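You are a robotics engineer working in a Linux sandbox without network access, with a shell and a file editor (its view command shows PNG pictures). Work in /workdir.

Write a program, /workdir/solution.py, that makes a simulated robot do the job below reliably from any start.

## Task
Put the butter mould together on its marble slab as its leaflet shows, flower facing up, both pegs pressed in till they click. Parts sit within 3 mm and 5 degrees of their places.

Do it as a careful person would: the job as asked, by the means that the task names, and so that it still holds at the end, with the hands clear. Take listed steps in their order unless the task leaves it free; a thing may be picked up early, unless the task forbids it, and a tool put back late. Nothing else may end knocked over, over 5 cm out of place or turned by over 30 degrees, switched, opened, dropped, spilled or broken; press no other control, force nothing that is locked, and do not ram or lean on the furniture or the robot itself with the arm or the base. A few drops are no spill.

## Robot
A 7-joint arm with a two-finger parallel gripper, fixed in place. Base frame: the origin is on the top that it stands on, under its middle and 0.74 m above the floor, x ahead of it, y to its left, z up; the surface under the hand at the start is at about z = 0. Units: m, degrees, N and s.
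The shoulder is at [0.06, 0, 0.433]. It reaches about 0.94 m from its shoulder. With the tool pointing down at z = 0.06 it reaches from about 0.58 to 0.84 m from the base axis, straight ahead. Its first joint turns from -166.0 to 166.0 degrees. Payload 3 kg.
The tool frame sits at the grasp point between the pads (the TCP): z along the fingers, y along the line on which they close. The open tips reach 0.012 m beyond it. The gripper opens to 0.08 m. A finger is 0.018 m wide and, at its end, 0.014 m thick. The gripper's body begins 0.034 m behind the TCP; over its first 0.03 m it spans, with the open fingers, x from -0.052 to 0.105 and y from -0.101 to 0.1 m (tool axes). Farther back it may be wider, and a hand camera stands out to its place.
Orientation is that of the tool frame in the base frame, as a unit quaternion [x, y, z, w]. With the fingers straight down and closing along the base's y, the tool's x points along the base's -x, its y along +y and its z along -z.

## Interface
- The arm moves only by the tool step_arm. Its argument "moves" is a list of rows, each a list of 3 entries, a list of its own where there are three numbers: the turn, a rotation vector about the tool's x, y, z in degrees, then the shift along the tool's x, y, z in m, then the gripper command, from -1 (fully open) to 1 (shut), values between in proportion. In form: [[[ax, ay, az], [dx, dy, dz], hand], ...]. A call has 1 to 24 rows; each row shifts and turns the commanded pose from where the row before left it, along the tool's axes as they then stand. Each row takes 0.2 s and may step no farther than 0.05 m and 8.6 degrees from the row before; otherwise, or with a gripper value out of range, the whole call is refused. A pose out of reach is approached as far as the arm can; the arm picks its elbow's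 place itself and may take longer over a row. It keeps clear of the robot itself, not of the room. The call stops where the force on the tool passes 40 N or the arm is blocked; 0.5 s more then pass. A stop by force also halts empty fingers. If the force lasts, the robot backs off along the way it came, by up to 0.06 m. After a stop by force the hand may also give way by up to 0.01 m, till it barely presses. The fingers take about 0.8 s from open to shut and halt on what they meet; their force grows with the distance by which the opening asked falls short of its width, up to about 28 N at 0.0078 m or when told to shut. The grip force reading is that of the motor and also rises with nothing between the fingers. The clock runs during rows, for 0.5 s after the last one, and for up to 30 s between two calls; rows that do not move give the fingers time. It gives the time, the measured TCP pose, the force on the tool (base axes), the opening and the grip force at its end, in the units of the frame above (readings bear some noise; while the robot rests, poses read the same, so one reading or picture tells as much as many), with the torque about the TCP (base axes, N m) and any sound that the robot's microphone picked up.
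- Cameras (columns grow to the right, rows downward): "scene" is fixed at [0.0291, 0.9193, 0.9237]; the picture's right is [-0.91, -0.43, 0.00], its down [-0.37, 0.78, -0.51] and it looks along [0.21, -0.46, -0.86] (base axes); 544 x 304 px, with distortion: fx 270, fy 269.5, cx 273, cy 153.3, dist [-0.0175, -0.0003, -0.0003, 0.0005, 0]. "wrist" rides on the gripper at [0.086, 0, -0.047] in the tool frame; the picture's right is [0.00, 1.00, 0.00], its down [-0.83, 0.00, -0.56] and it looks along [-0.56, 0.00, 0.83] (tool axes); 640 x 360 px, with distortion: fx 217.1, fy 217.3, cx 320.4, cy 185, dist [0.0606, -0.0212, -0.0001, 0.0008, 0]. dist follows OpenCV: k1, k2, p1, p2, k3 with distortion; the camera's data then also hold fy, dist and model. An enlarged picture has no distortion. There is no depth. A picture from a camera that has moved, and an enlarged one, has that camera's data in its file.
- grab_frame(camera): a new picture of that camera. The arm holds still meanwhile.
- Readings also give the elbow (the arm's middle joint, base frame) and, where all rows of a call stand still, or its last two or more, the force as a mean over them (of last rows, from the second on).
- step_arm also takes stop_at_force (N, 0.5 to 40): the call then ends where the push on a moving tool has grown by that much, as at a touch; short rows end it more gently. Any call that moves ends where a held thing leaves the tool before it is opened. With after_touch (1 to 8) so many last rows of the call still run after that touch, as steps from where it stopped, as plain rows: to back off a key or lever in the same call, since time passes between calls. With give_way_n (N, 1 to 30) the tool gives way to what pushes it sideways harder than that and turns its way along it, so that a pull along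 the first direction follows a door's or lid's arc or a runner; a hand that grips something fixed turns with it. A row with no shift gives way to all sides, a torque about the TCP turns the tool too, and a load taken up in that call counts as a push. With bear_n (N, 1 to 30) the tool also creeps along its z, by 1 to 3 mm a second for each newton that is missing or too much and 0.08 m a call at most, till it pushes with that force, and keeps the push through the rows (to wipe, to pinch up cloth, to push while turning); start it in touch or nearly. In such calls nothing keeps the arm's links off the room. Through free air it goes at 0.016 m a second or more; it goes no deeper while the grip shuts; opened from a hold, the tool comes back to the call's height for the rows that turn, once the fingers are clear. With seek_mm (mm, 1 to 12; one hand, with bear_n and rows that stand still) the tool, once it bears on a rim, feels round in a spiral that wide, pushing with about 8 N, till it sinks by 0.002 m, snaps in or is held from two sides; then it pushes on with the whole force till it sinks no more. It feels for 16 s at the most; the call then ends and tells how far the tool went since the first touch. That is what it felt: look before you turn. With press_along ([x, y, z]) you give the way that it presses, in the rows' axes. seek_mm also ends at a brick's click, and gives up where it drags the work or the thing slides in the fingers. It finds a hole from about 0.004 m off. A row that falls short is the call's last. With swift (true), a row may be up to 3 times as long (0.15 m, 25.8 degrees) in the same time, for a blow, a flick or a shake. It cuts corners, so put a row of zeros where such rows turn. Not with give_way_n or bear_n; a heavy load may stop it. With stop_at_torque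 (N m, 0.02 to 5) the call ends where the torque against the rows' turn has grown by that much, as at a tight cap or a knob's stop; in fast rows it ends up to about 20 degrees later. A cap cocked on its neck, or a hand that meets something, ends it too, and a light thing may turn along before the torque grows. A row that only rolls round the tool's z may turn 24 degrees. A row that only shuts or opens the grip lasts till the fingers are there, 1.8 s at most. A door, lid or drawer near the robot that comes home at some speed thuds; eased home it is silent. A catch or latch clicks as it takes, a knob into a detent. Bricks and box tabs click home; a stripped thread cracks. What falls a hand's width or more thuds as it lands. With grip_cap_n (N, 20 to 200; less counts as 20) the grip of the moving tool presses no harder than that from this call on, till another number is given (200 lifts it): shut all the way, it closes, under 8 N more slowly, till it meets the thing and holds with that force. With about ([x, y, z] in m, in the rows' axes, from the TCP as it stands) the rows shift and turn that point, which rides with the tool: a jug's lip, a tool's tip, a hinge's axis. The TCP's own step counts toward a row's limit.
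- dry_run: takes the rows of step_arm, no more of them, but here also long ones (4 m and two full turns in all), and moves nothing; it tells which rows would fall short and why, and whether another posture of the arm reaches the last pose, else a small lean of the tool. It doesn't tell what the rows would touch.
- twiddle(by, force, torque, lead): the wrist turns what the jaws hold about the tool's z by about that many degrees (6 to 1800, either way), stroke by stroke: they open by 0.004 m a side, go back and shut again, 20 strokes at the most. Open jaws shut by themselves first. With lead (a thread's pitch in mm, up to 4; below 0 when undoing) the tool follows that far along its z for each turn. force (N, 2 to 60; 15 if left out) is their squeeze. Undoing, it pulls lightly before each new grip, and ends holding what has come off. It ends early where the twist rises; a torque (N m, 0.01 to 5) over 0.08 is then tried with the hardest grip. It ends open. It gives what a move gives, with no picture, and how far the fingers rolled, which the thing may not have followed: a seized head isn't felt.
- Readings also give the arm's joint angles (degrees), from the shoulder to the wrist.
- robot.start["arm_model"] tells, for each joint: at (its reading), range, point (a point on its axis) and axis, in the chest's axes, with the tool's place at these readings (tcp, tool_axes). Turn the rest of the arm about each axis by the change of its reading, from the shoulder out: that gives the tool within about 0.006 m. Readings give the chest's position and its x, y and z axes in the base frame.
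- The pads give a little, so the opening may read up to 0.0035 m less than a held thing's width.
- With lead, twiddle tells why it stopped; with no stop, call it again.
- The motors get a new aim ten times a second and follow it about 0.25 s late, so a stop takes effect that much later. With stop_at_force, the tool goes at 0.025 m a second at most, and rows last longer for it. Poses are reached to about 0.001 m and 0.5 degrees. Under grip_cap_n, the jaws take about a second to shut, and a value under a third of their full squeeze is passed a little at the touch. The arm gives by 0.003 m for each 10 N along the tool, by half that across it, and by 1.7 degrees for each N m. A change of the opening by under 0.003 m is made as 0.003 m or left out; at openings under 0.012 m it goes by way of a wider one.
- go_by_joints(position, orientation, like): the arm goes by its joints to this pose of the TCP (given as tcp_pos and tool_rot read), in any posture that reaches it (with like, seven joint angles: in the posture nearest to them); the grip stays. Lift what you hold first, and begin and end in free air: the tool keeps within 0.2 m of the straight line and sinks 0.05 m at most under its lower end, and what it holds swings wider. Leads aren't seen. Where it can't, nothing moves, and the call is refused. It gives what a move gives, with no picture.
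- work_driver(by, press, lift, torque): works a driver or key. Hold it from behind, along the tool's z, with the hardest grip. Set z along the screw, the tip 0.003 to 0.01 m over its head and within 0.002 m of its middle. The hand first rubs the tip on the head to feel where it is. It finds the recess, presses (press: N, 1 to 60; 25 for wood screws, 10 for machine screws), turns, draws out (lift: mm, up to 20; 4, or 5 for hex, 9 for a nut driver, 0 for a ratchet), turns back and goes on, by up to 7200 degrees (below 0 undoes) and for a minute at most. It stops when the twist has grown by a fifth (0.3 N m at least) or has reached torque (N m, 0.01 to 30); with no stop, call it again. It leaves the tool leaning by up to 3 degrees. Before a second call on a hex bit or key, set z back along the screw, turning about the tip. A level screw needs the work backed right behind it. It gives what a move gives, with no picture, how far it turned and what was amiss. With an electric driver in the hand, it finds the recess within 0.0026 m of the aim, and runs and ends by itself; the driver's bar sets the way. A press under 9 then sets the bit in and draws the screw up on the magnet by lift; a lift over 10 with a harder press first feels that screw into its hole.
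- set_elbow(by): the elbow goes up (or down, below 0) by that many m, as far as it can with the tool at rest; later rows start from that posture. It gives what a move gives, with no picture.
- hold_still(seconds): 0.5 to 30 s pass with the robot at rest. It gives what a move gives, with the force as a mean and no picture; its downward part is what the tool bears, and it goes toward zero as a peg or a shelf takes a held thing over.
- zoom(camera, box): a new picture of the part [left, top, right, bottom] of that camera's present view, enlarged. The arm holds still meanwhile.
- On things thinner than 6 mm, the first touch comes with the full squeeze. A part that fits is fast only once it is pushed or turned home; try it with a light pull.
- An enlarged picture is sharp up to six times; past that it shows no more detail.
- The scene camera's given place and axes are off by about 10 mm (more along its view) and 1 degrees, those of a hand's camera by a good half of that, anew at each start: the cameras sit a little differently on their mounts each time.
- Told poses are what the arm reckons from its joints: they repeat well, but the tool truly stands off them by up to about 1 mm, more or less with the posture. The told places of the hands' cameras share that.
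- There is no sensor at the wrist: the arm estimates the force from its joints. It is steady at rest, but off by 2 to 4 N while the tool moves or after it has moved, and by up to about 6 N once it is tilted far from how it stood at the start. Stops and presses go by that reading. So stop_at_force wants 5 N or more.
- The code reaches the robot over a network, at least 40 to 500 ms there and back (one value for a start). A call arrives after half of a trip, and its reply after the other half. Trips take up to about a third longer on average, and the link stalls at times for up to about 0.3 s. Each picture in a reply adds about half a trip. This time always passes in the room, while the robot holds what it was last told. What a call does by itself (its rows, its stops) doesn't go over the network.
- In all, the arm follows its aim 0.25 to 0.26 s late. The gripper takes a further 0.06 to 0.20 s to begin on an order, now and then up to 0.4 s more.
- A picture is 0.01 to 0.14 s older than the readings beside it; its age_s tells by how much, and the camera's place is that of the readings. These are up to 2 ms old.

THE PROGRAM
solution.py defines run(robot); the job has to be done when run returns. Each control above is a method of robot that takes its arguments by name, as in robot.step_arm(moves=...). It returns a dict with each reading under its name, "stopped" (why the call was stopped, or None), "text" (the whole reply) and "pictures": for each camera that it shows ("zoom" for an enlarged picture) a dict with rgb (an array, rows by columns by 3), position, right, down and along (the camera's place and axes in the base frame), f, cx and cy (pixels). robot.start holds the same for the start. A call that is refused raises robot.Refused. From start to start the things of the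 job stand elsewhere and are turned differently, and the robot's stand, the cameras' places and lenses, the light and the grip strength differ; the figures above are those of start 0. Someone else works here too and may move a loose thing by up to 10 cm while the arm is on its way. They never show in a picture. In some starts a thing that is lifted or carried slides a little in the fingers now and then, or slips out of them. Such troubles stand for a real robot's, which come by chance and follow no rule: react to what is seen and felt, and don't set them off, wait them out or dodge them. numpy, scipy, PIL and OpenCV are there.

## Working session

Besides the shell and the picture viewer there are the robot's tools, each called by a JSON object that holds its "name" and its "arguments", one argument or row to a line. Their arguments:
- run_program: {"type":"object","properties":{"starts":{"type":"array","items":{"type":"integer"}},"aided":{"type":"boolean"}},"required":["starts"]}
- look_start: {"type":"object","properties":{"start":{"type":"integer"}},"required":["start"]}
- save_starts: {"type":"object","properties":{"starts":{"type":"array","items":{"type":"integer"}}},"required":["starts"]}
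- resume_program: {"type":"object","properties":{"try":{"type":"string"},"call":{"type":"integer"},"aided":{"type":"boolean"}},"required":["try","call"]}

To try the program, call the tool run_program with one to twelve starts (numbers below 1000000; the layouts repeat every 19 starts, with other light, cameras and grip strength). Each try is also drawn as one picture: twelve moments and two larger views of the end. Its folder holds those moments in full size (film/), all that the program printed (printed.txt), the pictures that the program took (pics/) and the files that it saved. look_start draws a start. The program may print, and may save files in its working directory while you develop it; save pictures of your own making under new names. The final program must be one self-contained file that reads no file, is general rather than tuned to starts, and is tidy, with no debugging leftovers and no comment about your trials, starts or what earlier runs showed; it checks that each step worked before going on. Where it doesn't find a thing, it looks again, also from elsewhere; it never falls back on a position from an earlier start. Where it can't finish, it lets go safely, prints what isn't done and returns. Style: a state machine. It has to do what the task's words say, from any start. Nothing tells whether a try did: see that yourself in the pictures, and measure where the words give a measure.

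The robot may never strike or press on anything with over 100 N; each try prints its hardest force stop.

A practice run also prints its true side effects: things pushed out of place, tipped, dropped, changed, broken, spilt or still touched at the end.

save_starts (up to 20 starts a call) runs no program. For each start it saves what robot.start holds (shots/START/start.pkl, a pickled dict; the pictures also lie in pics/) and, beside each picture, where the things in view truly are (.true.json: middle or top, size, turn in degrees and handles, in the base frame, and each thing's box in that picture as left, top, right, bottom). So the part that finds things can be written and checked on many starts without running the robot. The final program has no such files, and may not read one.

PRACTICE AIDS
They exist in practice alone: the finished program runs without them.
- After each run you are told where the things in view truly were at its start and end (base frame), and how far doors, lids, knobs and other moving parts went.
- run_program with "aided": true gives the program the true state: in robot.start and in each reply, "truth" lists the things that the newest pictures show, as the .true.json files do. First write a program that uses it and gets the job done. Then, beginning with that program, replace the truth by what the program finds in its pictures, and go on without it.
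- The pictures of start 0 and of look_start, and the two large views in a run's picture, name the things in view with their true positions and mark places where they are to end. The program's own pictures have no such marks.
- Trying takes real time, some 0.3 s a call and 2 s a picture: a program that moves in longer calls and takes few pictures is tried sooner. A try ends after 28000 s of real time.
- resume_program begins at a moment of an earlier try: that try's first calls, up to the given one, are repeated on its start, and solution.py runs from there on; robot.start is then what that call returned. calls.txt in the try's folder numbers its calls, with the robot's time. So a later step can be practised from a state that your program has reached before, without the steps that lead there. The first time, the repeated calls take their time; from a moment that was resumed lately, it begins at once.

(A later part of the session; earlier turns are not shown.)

```bash
cd /workdir; cat src/d_vision_find.py src/e_route.py src/f_scene.py
```

```text
# ---------------------------------------------------------------------------- finding of things

class Hull:
    """A grid of the cells of space that have a given colour in all pictures that show them."""

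    def __init__(self, views, colour, low, high, cell):
        self.low, self.cell = np.array(low, float), cell
        self.points = np.stack(np.meshgrid(*(np.arange(a, b, cell) for a, b in zip(low, high)), indexing='ij'), -1)
        agreeing, self.seeing = np.zeros((2,) + self.points.shape[:3], np.float32)
        for view in views:
            pixels = view.project(self.points)
            fits, trust = view.colour(colour)
            weight = sampled(trust, pixels) * view.shows(pixels, 0)
            agreeing += weight * sampled(cv2.dilate(fits, np.ones((3, 3))), pixels)
            self.seeing += weight
        self.share = agreeing / (self.seeing + 1e-3)
        self.filled = ramp(self.share, .55, .95) * ramp(self.seeing, .5, 1.5)

    def holds(self, thing):
        """The share of a thing that lies in filled cells."""
        cells = np.round((carry(thing.pose, thing.shape.core) - self.low) / self.cell).astype(int)
        return self.filled[tuple(np.clip(cells, 0, np.array(self.filled.shape) - 1).T)].mean()

    def remove(self, thing, margin=3.):
        near = np.linalg.norm(self.points - thing.centre, axis=-1) < np.linalg.norm(thing.shape.size) + margin
        near &= self.filled > 0
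        self.filled[near] *= thing.shape.depth(carry(inverse(thing.pose), self.points[near])) > margin

    def guesses(self, shape, rests, count):
        """The likeliest poses of a shape that rests in one of the given ways."""
        margin = int(np.linalg.norm(shape.size) * .8 / self.cell) + 5
        filled = np.pad(self.filled, margin)
        strides = np.array(filled.strides) // filled.itemsize
        scores, poses = [], []
        for rest in rests:
            level = int(np.clip((carry(rest, shape.centre)[2] - self.low[2]) / self.cell, 0, self.filled.shape[2] - 1))
            cells = np.argwhere(cv2.dilate(self.filled[..., level], np.ones((3, 3))) > .5)
            index = (np.column_stack([cells, np.zeros(len(cells), int)]) + margin) @ strides
            upright = abs(rest[2, 2]) > .99
            heights = carry(rest, shape.rind)[:, 2]
            rind = shape.rind[(heights > 0) & (heights < self.points[..., 2].max() + self.cell)][:140]
            for yaw in range(0, 360 if not upright or shape is LEAFLET else 1 if shape.round else 180, 6):
                pose = spin(yaw * Z) @ rest
                inside, outside = (
                    filled.ravel()[index[:, None] + np.round((carry(pose, points) - self.low * Z) / self.cell).astype(int) @ strides].mean(1)
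                    for points in (shape.core, rind))
                score = inside ** 2 - .7 * outside
                for i in np.argsort(-score)[:60]:
                    scores.append(score[i])
                    poses.append(shift(*self.low[:2] + self.cell * cells[i]) @ pose)
        scores, poses, chosen = np.array(scores), np.array(poses), []
        while len(chosen) < count and scores.max(initial=0) > .1:
            chosen.append(poses[scores.argmax()])
            distance, angle = misfit(shape, poses, chosen[-1])
            scores[(distance < 2 * rough_doubt(shape)[0]) & (angle < 13)] = 0
        return chosen


def rough_doubt(shape):
    """The doubt about the pose of a thing that has only been guessed."""
    return np.array([*[5 + shape.size.max() / 25] * 2, *((3, 2.5, 2.5) if shape.pinches else (1, .2, .2)), 5])


def misfit(shape, poses, other):
    """How far poses of a shape are from another, as a distance and an angle, allowing for its symmetry."""
    steps = inverse(other) @ poses
    distance = np.linalg.norm(steps[..., :3, :3] @ shape.centre + steps[..., :3, 3] - shape.centre, axis=-1)
    cosine = (np.einsum('...ij,kji->...k', steps[..., :3, :3], shape.symmetries[:, :3, :3]).max(-1) - 1) / 2
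    return distance, np.degrees(np.arccos(np.clip(steps[..., 2, 2] if shape.round else cosine, -1, 1)))


def showing(views, thing, count=4):
    """The pictures that show a part best; for a big thing, all of them."""
    if not thing.shape.pinches:
        return views
    points = carry(thing.pose, thing.shape.core)
    worth = np.array([view.shows(view.project(points)).mean() ** 2 * view.sharpness(thing.centre) for view in views])
    return [views[i] for i in np.argsort(-worth)[:count] if worth[i] >= .25 * worth.max()]


def examine(thing, views, others, doubt, fitter=locate):
    """A thing at the pose that fits the pictures best, and that fit."""
    fit = fitter([thing], showing(views, thing), others, shift(*thing.centre), doubt)
    return Thing(thing.shape, fit.motion @ thing.pose, fit.support), fit


def settled(thing, views, others):
    """The best fit among the ways in which a thing may fill the same box, as it was found or level."""
    shape, middle = thing.shape, shift(z=thing.shape.size[2] / 2)
    halves = [middle @ spin(180 * axis) @ inverse(middle) for axis in (X, Y, Z)]
    poses = [thing.pose] + [thing.pose @ half for half in halves if misfit(shape, half, np.eye(4))[1] > 90]
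    for pose in list(poses):
        lean = spin(swing(pose[:3, 2], Z))
        if 1 < slant(pose[:3, 2]) < 10:
            poses.append(shift(*thing.centre) @ lean @ shift(*-thing.centre) @ pose)
    fits = [examine(Thing(shape, pose), views, others, rough_doubt(shape), refine) for pose in poses]
    return max(fits, key=lambda found: found[1].evidence + 6 * found[0].pose[2, 2])[0]


def recognise(wanted, hull, views, known, rests):
    """Things of the wanted shapes that a hull suggests and that the edges in the pictures bear out."""
    wanted, found = list(wanted), []
    while wanted:
        missing = len(wanted)
        fits = [examine(Thing(shape, pose @ spin(turn * Z)), views, known + found, rough_doubt(shape))
                for shape in dict.fromkeys(wanted) for pose in hull.guesses(shape, rests(shape), 4 + 2 * wanted.count(shape))
                for turn in ((0, 180) if len(shape.symmetries) == 1 else (0,))]
        for thing, fit in sorted(fits, key=lambda pair: -pair[1].evidence):
            if DEBUG: print('      ', thing.shape.name, DEBUG(thing.pose), '%.2f %.0f hold %.2f' % (fit.support, fit.evidence, hull.holds(thing)))
            support, share = (.6, .6) if thing.shape.pinches else (.5, .3)
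            if thing.shape in wanted and fit.support > support and hull.holds(thing) > share:
                wanted.remove(thing.shape)
                found.append(thing)
                hull.remove(thing)
        if len(wanted) == missing:
            break
    return found
DEBUG = None


# --------------------------------------------------------------------------------------- routes

MARGIN = 20.
EASY_LOW, EASY_HIGH = np.array([(-150, -40, -40, 45, -140, 0, -195), (150, 80, 40, 167, 140, 140, 105)])


def arm_clearance(joints, hand, obstacles):
    forearm, wrist, tool = link_frames(joints)
    return np.min([FOREARM_BOXES.clearance(forearm, obstacles), WRIST_BOXES.clearance(wrist, obstacles),
                   hand.clearance(tool, obstacles)], 0)


def lifted(pose, joints, hand, obstacles, room):
    """The lowest pose straight above this one at which the hand has so much room, with its posture."""
    poses = np.array([shift(z=rise) @ pose for rise in range(0, 170, 10)])
    gaps = hand.clearance(poses, obstacles, room + 2)
    best = pose, joints, gaps[0]
    for higher, gap in zip(poses[1:], gaps[1:]):
        joints, _ = posture(higher, joints)
        if joints is None or best[2] > room:
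            break
        if gap > best[2] + 1:
            best = higher, joints, gap
    return best[:2]


def hops(corners, strides):
    """The postures on the way through some, such that no joint turns by more than its stride at a time."""
    return np.concatenate([np.linspace(a, b, 1 + math.ceil((np.abs(b - a) / strides).max()))[1:]
                           for a, b in itertools.pairwise(corners)])


def postures_above(joints, low, high, random):
    """Postures near a given one, within limits, that raise the hand by various heights without swinging it much."""
    tool, chosen = link_frames(joints[None])[2][0], [joints]
    for rise in range(25, 250, 25):
        tries = np.clip(chosen[-1] + random.normal(0, 4, (500, 7)), low, high)
        tools = link_frames(tries)[2]
        misses = (np.linalg.norm(tools[:, :3, 3] - tool[:3, 3] - rise * Z, axis=1) + .2 * np.abs(tries - joints).sum(1)
                  + 50 * np.linalg.norm(tools[:, :3, :3] - tool[:3, :3], axis=(1, 2)))
        chosen.append(tries[misses.argmin()])
    return np.array(chosen)


def route(first, last, hand, obstacles, random):
    """The postures of a short, low and clear way from one posture of the arm to another.

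    It is the shortest path through postures strewn round the direct way. A leg is checked only when it is
    needed, and the postures at the ends of a blocked leg become less attractive.
    """
    ends = np.array([first, last])
    tips, at_ends = link_frames(ends)[2][:, :3, 3], arm_clearance(ends, hand, obstacles)
    least = np.minimum(at_ends - 1.5, at_ends * .45)

    def clear(joints):
        away = np.linalg.norm(link_frames(joints)[2][:, None, :3, 3] - tips, axis=2)
        return arm_clearance(joints, hand, obstacles) >= np.minimum(MARGIN, (least + .1 * away).min(1))

    @cache
    def passable(a, b):
        return clear(hops(nodes[[a, b]], 2.5)).all()

    low, high = np.minimum(EASY_LOW, ends.min(0)), np.maximum(EASY_HIGH, ends.max(0))
    above = [postures_above(end, low, high, random) for end in ends]
    shares = random.uniform(0, 1, (160, 1))
    strewn = (1 - shares) * random.choice(above[0], 160) + shares * random.choice(above[1], 160)
    strewn += random.uniform(0, 1.5, (160, 1)) * random.normal((0, -8, 0, 0, 0, 0, 0), (10, 12, 5, 14, 10, 14, 14), (160, 7))
    strewn = np.concatenate([above[0][1:], above[1][1:], np.clip(strewn, low, high)])
    nodes = np.concatenate([ends, strewn[clear(strewn)]])
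    heights = link_frames(nodes)[2][:, 2, 3]
    costs = np.linalg.norm((nodes[:, None] - nodes) * (1, 1.5, 1, 1.5, .7, .7, .5), axis=2) + 12 + (heights[:, None] + heights) / 25
    for _ in range(400):
        before, way = dijkstra(costs, indices=1, return_predecessors=True)[1], [0]
        while before[way[-1]] >= 0:
            way.append(before[way[-1]])
        if way[-1] != 1:
            break
        blocked = [(a, b) for a, b in itertools.pairwise(way) if not passable(min(a, b), max(a, b))]
        if not blocked:
            return hops(nodes[way], (60, 45, 60, 45, 70, 70, 150))
        for a, b in blocked:
            costs[a, b] = costs[b, a] = np.inf
            costs[[a, b]] += 12 * (np.array([[a], [b]]) > 1)
    raise NoWay('there is no clear way for the arm')


def viewpoints(target, distances, joints, hand, obstacles, random):
    """Poses from which the hand's camera sees a place from different sides, one for each distance."""
    chosen, sights = [], []
    for distance in distances:
        poses = []
        for yaw, pitch in itertools.product(np.arange(0, 360, 30) + random.uniform(0, 30), (0, 15, 30)):
            camera = hand_pose((0, 0, 0), yaw, pitch) @ CAMERA_IN_TOOL
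            poses.append(hand_pose(target - distance * camera[:3, 2] - camera[:3, 3], yaw, pitch))
        choices = []
        for pose, room in zip(poses, hand.clearance(np.array(poses), obstacles, 40)):
            there, cost = posture(pose) if room >= 40 else (None, np.inf)
            if cost < 2.5 and arm_clearance(there[None], hand, obstacles)[0] > MARGIN:
                sight = np.append((pose @ CAMERA_IN_TOOL)[:3, 2], .35 * pose[:3, 1])
                novelty = min((np.linalg.norm(sight - other) for other in sights), default=0)
                choices.append((min(novelty, .8) - .2 * cost - np.abs(there - joints).max() / 500 + random.uniform(0, .1), there, pose, sight))
        if choices:
            _, joints, pose, sight = max(choices, key=lambda choice: choice[0])
            chosen.append(pose)
            sights.append(sight)
    return chosen


# ---------------------------------------------------------------------------------------- scene

def overview(views, colour, cell, height):
    """The hull of a colour over all that the arm can reach."""
    return Hull(views, colour, (-300, -950, 4), (1000, 950, height), cell)


def upright(shape):
    return [shift(z=6 * bool(shape.pinches)) @ shape.stances[0]]


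def lying(shape):
    return [shift(z=height) @ stance for stance in shape.stances for height in (3, 22, 96)]


def leaning(shape):
    poses = [spin(angle * towards(side)) @ stance for stance in shape.stances for side in range(0, 360, 90) for angle in (15, 35)]
    return [shift(z=6 - carry(pose, shape.corners)[:, 2].min()) @ pose for pose in poses]


class Scene:
    """What is known about the table and the things on it. The places of the mould are in the slab's frame."""

    def __init__(self):
        self.places = [Thing(shape, seat) for shape, seats in STEPS for seat in seats]
        self.slab, self.filled, self.unpressed, self.loose, self.fixtures = None, [], [], [], []
        self.unknown = Boxes.around([block(1200, 1200, (0, 280))])
        self.ground = self.table = self.bare = None

    @property
    def empty(self):
        return [place for place in self.places if place not in self.filled]

    @property
    def missing(self):
        """The shapes of the parts that have not been found."""
        shapes = [place.shape for place in self.empty]
        for part in self.loose:
            with suppress(ValueError):
                shapes.remove(part.shape)
        return shapes

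    def in_place(self, place):
        return Thing(place.shape, self.slab.pose @ place.pose)

    def vacate(self, place):
        self.filled.remove(place)
        self.unpressed = [other for other in self.unpressed if other is not place]

    def mould(self, without=None):
        return [self.slab, *(self.in_place(place) for place in self.filled if place is not without)] if self.slab else []

    def around(self, without=None):
        """The things that are not part of the mould."""
        return [thing for thing in self.fixtures + self.loose if thing is not without]

    def things(self, without=None):
        return self.mould() + self.around(without)

    def obstacles(self, without=None):
        return sum((thing.boxes for thing in self.things(without)), FIXED + self.unknown)

    def count(self, shape):
        return sum(thing.shape is shape for thing in self.fixtures)

    def find_slab(self, views):
        """Finds the slab with what is on it in wide pictures, each taken alone, as the camera's mount may not be known yet."""
        guesses = overview(views, 'white', 8, 60).guesses(SLAB, upright(SLAB), 5)
        fits = []
        for pose in (guess @ half for guess in guesses for half in SLAB.symmetries[:1 + bool(self.filled)]):
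            mould = [Thing(SLAB, pose), *(Thing(place.shape, pose @ place.pose) for place in self.filled)]
            fits += [(pose, locate(mould, [view], [], shift(*mould[0].centre), np.array([12, 12, 7, .6, .6, 5])))
                     for view in views if view.shows(view.project(mould[0].centre), 30)]
        fits = [(pose, fit) for pose, fit in fits if fit.support > .55]
        if not fits:
            raise SlabLost('the slab was not found')
        pose, fit = max(fits, key=lambda pair: pair[1].evidence)
        self.slab = Thing(SLAB, fit.motion @ pose)

    def find_fixtures(self, views):
        for shape, number, cell, height in ((LEAFLET, 1, 16, 320), (TRAY, 2, 6, 9)):
            if self.count(shape) < number:
                hull = overview(views, shape.colour, cell, height)
                for thing in self.fixtures:
                    hull.remove(thing)
                self.fixtures += recognise([shape] * (number - self.count(shape)), hull, views, self.things(), upright)

    def map_table(self, views):
        """Finds the table's top, the bare part of it, and what stands on it besides the known things."""
        green, blue = (overview(views, colour, 10, 5) for colour in ('green', 'blue'))
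        self.ground, self.bare = green.points[:, :, 0], green.filled[..., 0] > .7
        _, patches, sizes, _ = cv2.connectedComponentsWithStats(cv2.morphologyEx(self.bare.astype(np.uint8), cv2.MORPH_OPEN, np.ones((5, 5))))
        areas = sizes[:, cv2.CC_STAT_AREA] * (np.arange(len(sizes)) > 0)
        points = np.concatenate([self.ground[areas[patches] > areas.max() / 10],
                                 *(carry(thing.pose, thing.shape.corners) for thing in self.things())])
        middle, size, yaw = cv2.minAreaRect(points[:, :2].astype(np.float32))
        self.table = shift(*middle) @ spin(yaw * Z), np.array(size) / 2
        odd = self.on_table(self.ground, 0) & ((green.share + blue.share < .3) & (green.seeing > 1))[..., 0]
        odd = cv2.morphologyEx(odd.astype(np.uint8), cv2.MORPH_OPEN, np.ones((5, 5)))[::3, ::3] > 0
        height = 120 if self.count(LEAFLET) else 280
        cells = np.array([shift(x, y, height / 2) for x, y, _ in self.ground[::3, ::3][odd]]).reshape(-1, 4, 4)
        self.unknown = Boxes(cells, np.tile((20, 20, height / 2), (len(cells), 1)))
        self.explain()

    def room_at(self, points, without=None):
        """How far places on the table are from the known things and the robot's stand."""
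        known = sum((thing.boxes for thing in self.things(without)), Boxes(FIXED.poses[1:], FIXED.halves[1:]))
        posts = np.array([shift(*point[:2]) for point in points]).reshape(-1, 4, 4)
        return Boxes.around([block(1, 1, (1, 120))]).clearance(posts, known, 160)

    def explain(self):
        """Drops those unknown obstacles that have turned out to be known things."""
        still = self.room_at(self.unknown.poses[:, :3, 3]) > 45
        self.unknown = Boxes(self.unknown.poses[still], self.unknown.halves[still])

    def on_table(self, points, inset):
        pose, half = self.table
        return (np.abs(carry(inverse(pose), points)[..., :2]) < half - inset).all(-1)

    def stray_wood(self, hull, margin):
        """Leaves in a hull only what is over the table and is none of the known things."""
        hull.filled *= self.on_table(hull.points, 2 * margin)
        for thing in self.things():
            if thing.shape.colour != 'blue':
                hull.remove(thing, margin if thing.shape is not LEAFLET else 15)
        return hull

    def wood_spots(self, views):
        """The places where the pictures show wood that is not accounted for, those near the slab first."""
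        hull = self.stray_wood(overview(views, 'wood', 10, 35), 12)
        amount = cv2.GaussianBlur(hull.filled.max(2), (0, 0), 6)
        spots = hull.points[:, :, -1][(amount == cv2.dilate(amount, np.ones((21, 21)))) & (amount > .006)]
        return sorted(spots, key=lambda spot: np.linalg.norm(spot - self.slab.centre))

    def find_parts(self, views, spot, thorough):
        """Finds anew the parts round a spot. Where there are too many of a kind, those that fit best are kept."""
        self.loose = [part for part in self.loose if np.linalg.norm((part.centre - spot)[:2]) > 170]
        hull = self.stray_wood(Hull(views, 'wood', (*spot[:2] - 240, 2), (*spot[:2] + 240, 150), 4), 3)
        wanted = [place.shape for place in self.empty]
        for rests in (upright, lying, leaning)[:3 if thorough else 1]:
            found = recognise(wanted if rests is upright else self.missing, hull, views, self.things(), rests)
            for part in found:
                part.pose = settled(part, views, self.things() + [other for other in found if other is not part]).pose
                stand = {PEG: HOLDER, LONG_BOARD: RAILS, SHORT_BOARD: RAILS}.get(part.shape)
                if stand and slant(part.pose[:3, 2]) < 5 and abs(part.pose[2, 3] - 8) < 3 and not self.filled:
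                    self.fixtures.append(Thing(stand, part.pose.copy()))
            parts = sorted(self.loose + found, key=lambda part: -part.support)
            self.loose = [part for shape in dict.fromkeys(wanted)
                          for part in [part for part in parts if part.shape is shape][:wanted.count(shape)]]
        self.explain()

    def free_spots(self, part):
        """A few bare places, well within reach, where a part may be put down."""
        points = self.ground[::2, ::2][self.bare[::2, ::2]] * (1, 1, 0)
        room = cv2.distanceTransform(self.bare.astype(np.uint8), cv2.DIST_L2, 5)[::2, ::2][self.bare[::2, ::2]] * 10
        room = np.minimum(room + 20, self.room_at(points, part))
        merit = (room - .5 * np.abs(np.linalg.norm((points - SHOULDER)[:, :2], axis=1) - 480)
                 - .1 * np.linalg.norm(points - part.centre, axis=1))
        merit[room < 45 + part.shape.size.max() / 4] = -np.inf
        spots = []
        while len(spots) < 3 and merit.max(initial=-np.inf) > -np.inf:
            spots.append(points[merit.argmax()])
            merit[np.linalg.norm(points - spots[-1], axis=1) < 130] = -np.inf
        return spots
```

```bash
cd /workdir; cat src/g_plan.py
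```

```text
# --------------------------------------------------------------------------------------- grasps

STAND_OFF = 65.
TAKING_SPARE, LEAVING_SPARE = 22., 9.


def hand_boxes(opening):
    return PALM + fingers(min(opening, FULL_OPENING))


@dataclass
class Holds:
    """Ways of holding a part: the tool's poses in the part's frame, the widths there and how insecure each is."""
    poses: np.ndarray
    widths: np.ndarray
    costs: np.ndarray

    def with_another(self, pose, width):
        return Holds(np.append(self.poses, [pose], 0), np.append(self.widths, width), np.append(self.costs, 0))


@cache
def holds_of(shape):
    def depths(poses, points):
        return shape.depth(points @ poses[:, :3, :3].transpose(0, 2, 1) + poses[:, None, :3, 3])

    kept = []
    for pinch in shape.pinches:
        along = X if abs(pinch.axis[2]) > .5 else Z
        frame = np.eye(4)
        frame[:3, :3] = np.column_stack([np.cross(pinch.axis, along), pinch.axis, along])
        poses = np.array([shift(*place) @ frame @ spin(angle * Y) @ spin(roll * Z)
                          for place in pinch.places for angle in range(0, 360, 10) for roll in (0, 180)])
        poses = poses[PALM.clearance(poses, shape.boxes) > 4]
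        inner = min(pinch.width + LEAVING_SPARE, FULL_OPENING) / 2
        poses = poses[depths(poses, grid((-9, 0, 9), both_ways(inner), range(12, -60, -8))).min(1) > .5]
        pads = [grid(np.linspace(-8, 8, 7), [side], np.linspace(-7, 11, 10)) for side in both_ways(pinch.width / 2 - 1.5)]
        contact = np.min([ramp(depths(poses, pad), 1, -1).mean(1) for pad in pads], 0)
        contact /= contact.max()
        kept += [(pose, pinch.width, 2.5 * (1 - share) ** 2) for pose, share in zip(poses, contact) if share > .17]
    return Holds(*map(np.array, zip(*kept)))


def hand_costs(part, holds, obstacles, spare):
    """How awkward each way of holding a part is where it stands; infinite where the hand has no room."""
    tools = part.pose @ holds.poses
    tilt, slope = np.degrees(np.arccos(np.clip(-tools[:, 2, 2], -1, 1))), np.degrees(np.arcsin(np.clip(tools[:, 2, 1], -1, 1)))
    lever = np.linalg.norm((tools[:, :3, 3] - part.centre)[:, :2], axis=1)
    costs = holds.costs / 2 + (tilt / 45) ** 2 + (slope / 20) ** 2 + (lever / 60) ** 2 * (.2 + part.shape.volume / 1e5)
    costs[(tilt > 92) | (np.abs(slope) > 50)] = np.inf
    for width in np.unique(holds.widths):
        for boxes, least, ample in ((fingers(min(width + spare, FULL_OPENING)), .9, 3), (PALM, 2.5, 14)):
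            for back in (0, STAND_OFF / 2):
                index = np.flatnonzero((holds.widths == width) & np.isfinite(costs))
                gap = boxes.clearance(tools[index] @ shift(z=-back), obstacles, ample)
                costs[index] += np.where(gap < least, np.inf, .4 * ramp(gap, ample, least))
    return costs


def arm_cost(tool, rise, obstacles):
    """How awkward it is for the arm to come to a pose of the tool along the fingers and from above."""
    joints, cost = posture(tool)
    if joints is None:
        return np.inf
    near = [posture(pose, joints) for pose in (tool @ shift(z=-STAND_OFF), shift(z=rise) @ tool)]
    if any(other is None for other, _ in near):
        return np.inf
    forearm, wrist, _ = link_frames(np.array([joints] + [other for other, _ in near]))
    gap = min(FOREARM_BOXES.clearance(forearm, obstacles).min(), WRIST_BOXES.clearance(wrist, obstacles).min())
    return np.inf if gap < 5 else max(cost, *(other for _, other in near)) + ramp(gap, 25, 5)


@dataclass
class Goal:
    """Where a part is let go: its pose, and the place in the mould that it then drops into, by so much."""
    pose: np.ndarray
    place: Thing = None
    drop: float = 0.

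    @property
    def hover(self):
        """How far above it the part is still clear."""
        return self.place.shape.hover - self.drop if self.place else 15.


@dataclass
class Transfer:
    part: Thing
    hold: np.ndarray
    width: float
    goal: Goal
    cost: float


def plan_transfer(part, goals, rests, obstacles, shunned, held=None):
    """The first leg of the easiest way to bring a part to a goal, if need be by way of rests on the table.

    The cost of the arm's posture is taken as middling until a promising way needs it. None if there is no way.
    """
    shape, middling, regrip = part.shape, .7, 3.
    holds = holds_of(shape).with_another(held.hold, held.width) if held else holds_of(shape)
    stops = [Goal(part.pose), *goals, *rests]
    costs = np.array([hand_costs(Thing(shape, stop.pose), holds, obstacles, LEAVING_SPARE if stop.place else TAKING_SPARE)
                      for stop in stops]) + middling
    checked = np.zeros(costs.shape, bool)
    for stop, row in zip(stops, costs):
        if stop.place:
            lenses = (shift(z=stop.hover) @ stop.pose @ holds.poses @ CAMERA_IN_TOOL)[:, :3, 3]
            foot = stop.pose[:3, 3] + (10 - stop.drop) * Z
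            row += stop.drop / 6 + apart(part.pose, stop.pose)[1] / 180
            row[np.isfinite(row)] += hidden(lenses[np.isfinite(row)], foot, [obstacles.planes()])
    if held:
        costs[0, :-1], costs[0, -1], checked[0, -1] = np.inf, 0, True
    ends, possible = np.arange(1, 1 + len(goals)), np.isfinite(costs)
    tools = np.concatenate([stop.pose @ holds.poses[row] for stop, row in zip(stops, possible)])
    for _ in range(1500):
        values = np.full(len(stops), np.inf)
        values[ends] = 0
        for _ in range(4 if rests else 1):
            onward = (costs + values[:, None]).min(0)
            values[1 + len(goals):] = regrip + (costs[1 + len(goals):] + onward).min(1)
        if not np.isfinite((costs[0] + onward).min()):
            break
        steps, here = [], 0
        while here not in ends:
            hold = (costs[here] + onward).argmin()
            steps += [(here, hold), (here := (costs[:, hold] + values).argmin(), hold)]
        unchecked = [step for step in steps if not checked[step]]
        if not unchecked:
            there, hold = steps[1]
            return Transfer(part, holds.poses[hold], holds.widths[hold], stops[there], sum(costs[step] for step in steps))
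        for stop, hold in unchecked:
            tool = stops[stop].pose @ holds.poses[hold]
            failures = sum(max(apart(tool, other)) < 17 for other in shunned)
            rise = max(50, stops[stop].hover + 15)
            alike = np.isfinite(costs) & ~checked
            alike[alike] = np.abs(tools[alike[possible]] - tool).max((1, 2)) < .01
            costs[alike] += arm_cost(tool, rise, obstacles) - middling + 2.5 * failures
            checked |= alike
    return None


def seat_goals(scene, places):
    return [Goal(shift(z=drop) @ scene.slab.pose @ place.pose @ symmetry, place, drop)
            for place in places for symmetry in place.shape.symmetries for drop in place.shape.drops]


def rest_goals(scene, part, stances):
    return [Goal(shift(*spot) @ spin((azimuth(spot) + yaw) * Z) @ stance)
            for spot in scene.free_spots(part) for stance in stances for yaw in range(0, 360, 45)]


def fingertips_on(point, obstacles):
    """The easiest pose of the tool in which the shut fingertips bear on a point from above."""
    tools = np.array([hand_pose(point, yaw, pitch) @ shift(9 * np.sign(pitch), 0, -12)
                      for yaw in range(0, 360, 15) for pitch in both_ways(0, 10, 20, 30, 45)])
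    tools = tools[PALM.clearance(tools, obstacles) > 6]
    costs = [arm_cost(tool, 40, obstacles) + slant(-tool[:3, 2]) / 8 for tool in tools]
    if not np.isfinite(costs).any():
        raise NoWay('the fingertips cannot get there')
    return tools[np.argmin(costs)]
```

```bash
cd /workdir; cat src/h_job.py
```

```text
# ------------------------------------------------------------------------------------------ job

MOST_SETBACKS = 30
SEEN = .5
PLACE_TOLERANCE = np.array([3., 5.])


class Job:
    """The state machine. Each state is a method that returns the next state."""

    def __init__(self, robot):
        self.robot, self.arm, self.eye, self.scene = robot, Arm(robot), Eye(), Scene()
        self.random = np.random.default_rng(0)
        self.wide = View(robot.start['pictures']['wrist'], fingers(self.arm.opening), self.eye)
        self.views, self.leads, self.shunned = [], [], []
        self.transfer, self.calibrated, self.setbacks, self.sweeps, self.tries = None, False, 0, 0, 0

    def run(self):
        state = self.survey
        while state and self.setbacks < MOST_SETBACKS:
            try:
                state = state()
            except (Trouble, self.robot.Refused) as trouble:
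                print(f'{state.__name__}: {trouble}')
                self.setbacks += 1
                state = self.recover(trouble)
        self.wind_up()

    def recover(self, trouble):
        """The state that gets the job going again."""
        if isinstance(trouble, SlabLost) or not self.calibrated:
            return self.survey
        if isinstance(trouble, Slipped):
            self.leads = [self.arm.pose[:3, 3]]
            return self.inspect if np.linalg.norm((self.leads[0] - self.scene.slab.centre)[:2]) < 220 else self.choose
        if self.transfer:
            self.shunned.append((self.transfer.goal if self.arm.loaded else self.transfer.part).pose @ self.transfer.hold)
        return self.inspect if isinstance(trouble, Stuck) else self.choose

    def wind_up(self):
        """Sets down what may still be in the fingers, takes the hand clear and tells what is not done."""
        arm = self.arm
        if arm.loaded:
            with suppress(Trouble, self.robot.Refused):
                part = self.held[0]
                goals = rest_goals(self.scene, part, part.shape.stances)
                self.transfer = plan_transfer(part, goals, [], self.scene.obstacles(), [], self.transfer) or self.transfer
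                if not self.transfer.goal.place:
                    self.go(self.above_goal(30))
        with suppress(Trouble, self.robot.Refused):
            if arm.loaded:
                arm.feel_to(shift(z=-arm.pose[2, 3]) @ arm.pose, 7)
                self.let_go()
            arm.move(shift(z=max(0, 240 - arm.aim[2, 3])) @ arm.aim)
        for place in self.scene.empty:
            print(f'not done: a {place.shape.name} is not in its place')
        for place in self.scene.unpressed:
            print(f'not done: a {place.shape.name} is not pressed home')

    # ------------------------------------------------------------------------- moving and looking

    @property
    def held(self):
        """The part in the fingers, as a list of one or none."""
        return [Thing(self.transfer.part.shape, self.arm.pose @ inverse(self.transfer.hold))] if self.arm.loaded else []

    def with_held(self, boxes):
        """Some boxes of the tool together with those of the part that it holds."""
        return sum((part.boxes.moved(inverse(self.arm.pose)) for part in self.held), boxes)

    @property
    def hand(self):
        return self.with_held(hand_boxes(self.arm.opening))

    def go(self, goal, then=None):
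        """Rises till the hand is clear, goes over by the joints and comes down to a pose, ready for the next one."""
        arm, hand, obstacles = self.arm, self.hand, self.scene.obstacles()
        last = posture(goal, None if then is None else posture(then)[0])[0]
        if last is None:
            raise NoWay('a pose is out of reach')
        for room in (MARGIN, MARGIN, 2 * MARGIN, 3 * MARGIN):
            arm.move(lifted(arm.aim, arm.joints, hand, obstacles, room)[0])
            with suppress(NoWay):
                for joints in route(arm.joints, lifted(goal, last, hand, obstacles, room)[1], hand, obstacles, self.random):
                    arm.take_posture(joints)
                return arm.move(goal)
        raise NoWay('there is no clear way for the arm')

    def picture(self, points=None, show_held=False):
        """A picture of the hand's camera at rest, enlarged round some points if they are given."""
        time.sleep(.35)
        if points is None:
            picture = self.robot.grab_frame(camera='wrist')['pictures']['wrist']
        else:
            picture = self.robot.zoom(camera='wrist', box=self.wide.box_round(points, self.arm.pose))['pictures']['zoom']
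        in_the_way = fingers(self.arm.opening)
        view = View(picture, in_the_way if show_held else self.with_held(in_the_way), self.eye)
        self.arm.pose = view.tool
        return view

    def look_from(self, poses, points=None):
        views = []
        for pose in poses:
            with suppress(NoWay):
                self.go(pose)
                views.append(self.picture(points))
        if not views:
            raise NoWay('there is no place to look from')
        return views

    def look_round(self, spot, radius, distances):
        """Enlarged pictures of the surroundings of a spot, from several sides."""
        rim = np.array([spot + radius * towards(angle) for angle in range(0, 360, 30)])
        return self.look_from(viewpoints(spot, distances, self.arm.joints, self.hand, self.scene.obstacles(), self.random), rim)

    def sweep(self):
        """Wide pictures from high over the table, from other places each time."""
        self.sweeps += 1
        angles = np.arange(-84, 85, 28) + 14 * (self.sweeps % 3 - 1)
        stops = zip(angles, itertools.cycle([(380, 30), (540, 25)][::(-1) ** self.sweeps]))
        poses = [hand_pose(SHOULDER * (1, 1, 0) + reach * towards(angle) + 400 * Z, angle, pitch) for angle, (reach, pitch) in stops]
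        self.views = self.look_from(poses[::-1] if azimuth(self.arm.pose[:3, 3]) > 0 else poses)

    # ------------------------------------------------------------------------------------ finding

    def survey(self):
        """Looks over the whole table for the slab."""
        self.sweep()
        self.scene.find_slab(self.views)
        return self.inspect if self.calibrated else self.calibrate

    def calibrate(self):
        """Learns from the slab how the camera truly sits, and maps the table."""
        scene, slab = self.scene, self.scene.slab
        near = self.look_round(slab.centre, 150, (440, 440, 440))
        self.eye.mount = np.eye(4)
        self.eye.mount, slab.pose = first_mount(slab, near, [])
        if self.eye.calibrate(slab, near, [], (4, 2.5)) > SEEN * .7:
            scene.find_fixtures(self.views + near)
            scene.map_table(self.views)
            near += self.look_round(slab.centre, 130, (280, 280, 200))
            self.calibrated = self.eye.calibrate(slab, near + self.views, scene.around(), (3, 2, 1.5)) > SEEN
        if not self.calibrated:
            raise SlabLost('the slab does not fit its pictures')
        self.leads = scene.wood_spots(self.views)
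        return self.search

    def search(self):
        """Looks closely at the next place that may hold missing parts."""
        scene = self.scene
        if not self.leads:
            self.setbacks += 4
            self.sweep()
            scene.find_fixtures(self.views)
            self.leads = scene.wood_spots(self.views)
        if not self.leads:
            raise Trouble(f'no {scene.missing[0].name} was found')
        spot = self.leads.pop(0) * (1, 1, 0) + 40 * Z
        scene.find_parts(self.look_round(spot, 190, (360, 360, 360)), spot, thorough=self.setbacks > 0)
        if not scene.missing:
            self.leads = []
        return self.search if scene.missing and (self.leads or self.sweeps < 2) else self.choose

    # ------------------------------------------------------------------------------------- taking

    def choose(self):
        """Plans how to bring a part to its place for the next step of the leaflet."""
        scene, held = self.scene, self.transfer if self.arm.loaded else None
        if scene.unpressed and not held:
            return self.press
        if not scene.empty:
            return self.inspect
        shape = scene.empty[0].shape
        parts = self.held or [part for part in scene.loose if part.shape is shape]
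        if not parts or (self.leads and not held):
            return self.search
        if parts[0].shape is shape:
            goals, via = seat_goals(scene, [place for place in scene.empty if place.shape is shape]), shape.stances
        else:
            goals, via = rest_goals(scene, parts[0], parts[0].shape.stances), []
        plans = []
        for stances in ([], via):
            if not any(plan.cost < 8 for plan in plans):
                plans += filter(None, (plan_transfer(part, goals, rest_goals(scene, part, stances), scene.obstacles(part), self.shunned, held)
                                       for part in parts))
        if not plans:
            self.setbacks += 4
            self.leads = [part.centre for part in parts if not held]
            raise NoWay(f'there is no way to bring the {shape.name} to its place')
        self.transfer, self.tries = min(plans, key=lambda plan: plan.cost), 0
        return self.bring if held else self.approach

    def approach(self):
        """Goes up to the part and checks that it still stands as it did."""
        scene, part, hold = self.scene, self.transfer.part, self.transfer.hold
        self.arm.set_jaws(self.transfer.width + TAKING_SPARE)
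        self.go(part.pose @ hold @ shift(z=-STAND_OFF), part.pose @ hold)
        views = [self.picture(carry(part.pose, 1.2 * part.shape.corners - .2 * part.shape.centre))]
        found, fit = examine(part, views, scene.things(part), np.array([4, 4, 1, 1, 1, 3]))
        if fit.support < SEEN:
            scene.loose.remove(part)
            self.leads.insert(0, part.centre)
            raise Trouble(f'the {part.shape.name} is not where it was')
        before, part.pose = part.pose, settled(found, views, scene.things(part)).pose
        if max(misfit(part.shape, part.pose, before)) > 6:
            raise Trouble(f'the {part.shape.name} has shifted')
        return self.grip

    def grip(self):
        arm, transfer = self.arm, self.transfer
        part, tool = transfer.part, transfer.part.pose @ transfer.hold
        arm.move(tool @ shift(z=-STAND_OFF))
        if not arm.reaches(tool):
            raise NoWay(f'the {part.shape.name} is out of reach')
        if arm.feel_to(tool, 9, 5) < 3:
            arm.set_jaws(0)
            arm.loaded = abs(arm.opening + .6 - transfer.width) < 3.5
        if not arm.loaded:
            arm.set_jaws(transfer.width + TAKING_SPARE)
            arm.move(tool @ shift(z=-STAND_OFF), 15)
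            self.leads = [part.centre]
            raise Trouble(f'the fingers did not close squarely on the {part.shape.name}')
        self.scene.loose.remove(part)
        return self.bring

    # ------------------------------------------------------------------------------------ placing

    def above_goal(self, height):
        """The pose of the tool that holds the part so high over its goal."""
        return shift(z=height) @ self.transfer.goal.pose @ self.transfer.hold

    def bring(self):
        goal = self.transfer.goal
        self.go(self.above_goal(goal.hover + 15), self.above_goal(0))
        return self.align if goal.place else self.put_down

    def measure(self):
        """Finds how the part sits in the fingers and where the mould stands."""
        scene, transfer, part = self.scene, self.transfer, self.held[0]
        both = np.concatenate([carry(pose, part.shape.corners) for pose in (part.pose, scene.in_place(transfer.goal.place).pose)])
        views = [self.picture(None, True), self.picture(both, True)]
        part, turn = self.held[0], 4 if part.shape is PLUNGER else .7
        for doubt in ((3, 1, 3, .7, 4, turn), (9, 1, 9, 1.5, 12, turn)):
            in_hand = locate([part], views, scene.things(), self.arm.pose, np.array(doubt))
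            if in_hand.support > SEEN + .1:
                break
        if in_hand.support < SEEN * .7:
            raise Trouble(f'the {part.shape.name} cannot be made out in the fingers')
        part.pose = in_hand.motion @ part.pose
        transfer.hold = inverse(part.pose) @ self.arm.pose
        mould = locate(scene.mould(), views, [part, *scene.around()], shift(*scene.slab.centre), np.array([2, 2, 1.5, .2, .2, 1]))
        if mould.support < SEEN:
            raise Stuck('the mould does not look as it should')
        scene.slab.pose, transfer.goal.pose = mould.motion @ scene.slab.pose, mould.motion @ transfer.goal.pose
        return in_hand.support, mould.support

    def align(self):
        """Brings the part right over its place, by looking at both."""
        arm, transfer = self.arm, self.transfer
        for _ in range(5):
            before = transfer.hold
            self.measure()
            if max(apart(before, transfer.hold)) > 7:
                self.setbacks += 1
                return self.choose
            over = self.above_goal(transfer.goal.hover - 4)
            if np.linalg.norm((over - arm.pose)[:3, 3] * (1, 1, .3)) < 1.2 and apart(arm.pose, over)[1] < .8:
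                break
            arm.feel_to(over, 9, 5)
        return self.insert

    def insert(self):
        """Lowers the part into its place. A peg needs a firm push once it is in its hole."""
        arm, goal = self.arm, self.transfer.goal
        if goal.place.shape is PEG:
            entered = arm.feel_to(self.above_goal(goal.hover - 25), 8) < 4 and arm.feel_to(self.above_goal(-2), 30) < 20
        else:
            beyond = 0 if goal.drop else 1.5
            entered = arm.feel_to(self.above_goal(-beyond), 9) < beyond + 2.5
        if entered:
            return self.release
        arm.follow([self.above_goal(goal.hover)], 10)
        self.tries += 1
        if self.tries < 3:
            return self.align
        raise Stuck(f'the {goal.place.shape.name} does not go into its place')

    def let_go(self):
        arm = self.arm
        arm.loaded = False
        arm.set_jaws(self.transfer.width + LEAVING_SPARE)
        arm.follow([arm.aim @ shift(z=-STAND_OFF)], 12)

    def put_down(self):
        """Sets the part on the table, to be taken anew."""
        self.arm.feel_to(self.above_goal(-10), 7)
        self.scene.loose += self.held
        self.let_go()
        return self.choose

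    def release(self):
        place = self.transfer.goal.place
        self.let_go()
        self.scene.filled.append(place)
        if place.shape is PEG:
            self.scene.unpressed.append(place)
            return self.press
        return self.verify

    def press(self):
        """Presses a peg in with the shut fingertips till it clicks."""
        arm, scene, place = self.arm, self.scene, self.scene.unpressed[0]
        arm.set_jaws(0)
        tool = fingertips_on(carry(scene.in_place(place).pose, PEG.size * Z), scene.obstacles())
        self.go(shift(z=32) @ tool, tool)
        clicks = arm.clicks
        for aside in (0 * X, *(1.5 * towards(angle) for angle in (0, 180, 90, 270))):
            arm.feel_to(shift(*aside - 15 * Z) @ tool, 36, 2)
            home = arm.clicks > clicks or arm.pose[2, 3] < tool[2, 3] + 2.5
            print('press', arm.clicks - clicks, (arm.pose - tool)[:3, 3])
            arm.follow([shift(z=45 if home else 32) @ tool], 15)
            if home:
                break
        if not home:
            self.setbacks += 3
            raise Stuck('the peg does not click')
        scene.unpressed.remove(place)
        return self.choose

    # ----------------------------------------------------------------------------------- checking

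    def astray(self, place, views):
        """Whether the pictures show that the part of a place is not in it."""
        scene = self.scene
        part, others = scene.in_place(place), scene.mould(place) + scene.around()
        found, fit = examine(part, views, others, np.array([2, 2, 5 if place in scene.unpressed else 2, 1.5, 1.5, 2]))
        off = np.array(misfit(part.shape, found.pose, part.pose))
        print('check', part.shape.name, (inverse(part.pose) @ found.pose)[:3, 3].round(1), round(off[1], 1), round(fit.support, 2), round(fit.evidence))
        if fit.support < SEEN:
            return fit.evidence < -5
        return (off > PLACE_TOLERANCE + (20 * (place in scene.unpressed), 0)).any()

    def verify(self):
        """Checks from where the hand is that the part has stayed in its place."""
        place = self.transfer.goal.place
        view = self.picture(carry(self.scene.in_place(place).pose, 1.2 * place.shape.corners - .2 * place.shape.centre))
        return self.inspect if self.astray(place, [view]) else self.choose

    def inspect(self):
        """Checks from several sides where the slab is, and that all that was put on it is in its place."""
        scene = self.scene
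        views = self.look_round(scene.slab.centre + 40 * Z, 140, (280, 280, 280))
        slab, fit = examine(scene.slab, views, scene.mould()[1:] + scene.around(), np.array([4, 4, 1, .2, .2, 2]))
        if fit.support < SEEN:
            raise SlabLost('the slab is not where it was')
        scene.slab = slab
        for place in [place for place in scene.filled if self.astray(place, views)]:
            print(f'inspect: a {place.shape.name} is not in its place')
            scene.vacate(place)
            self.leads, self.setbacks = [slab.centre], self.setbacks + 2
        return self.choose if scene.empty or scene.unpressed else None


def run(robot):
    Job(robot).run()
```

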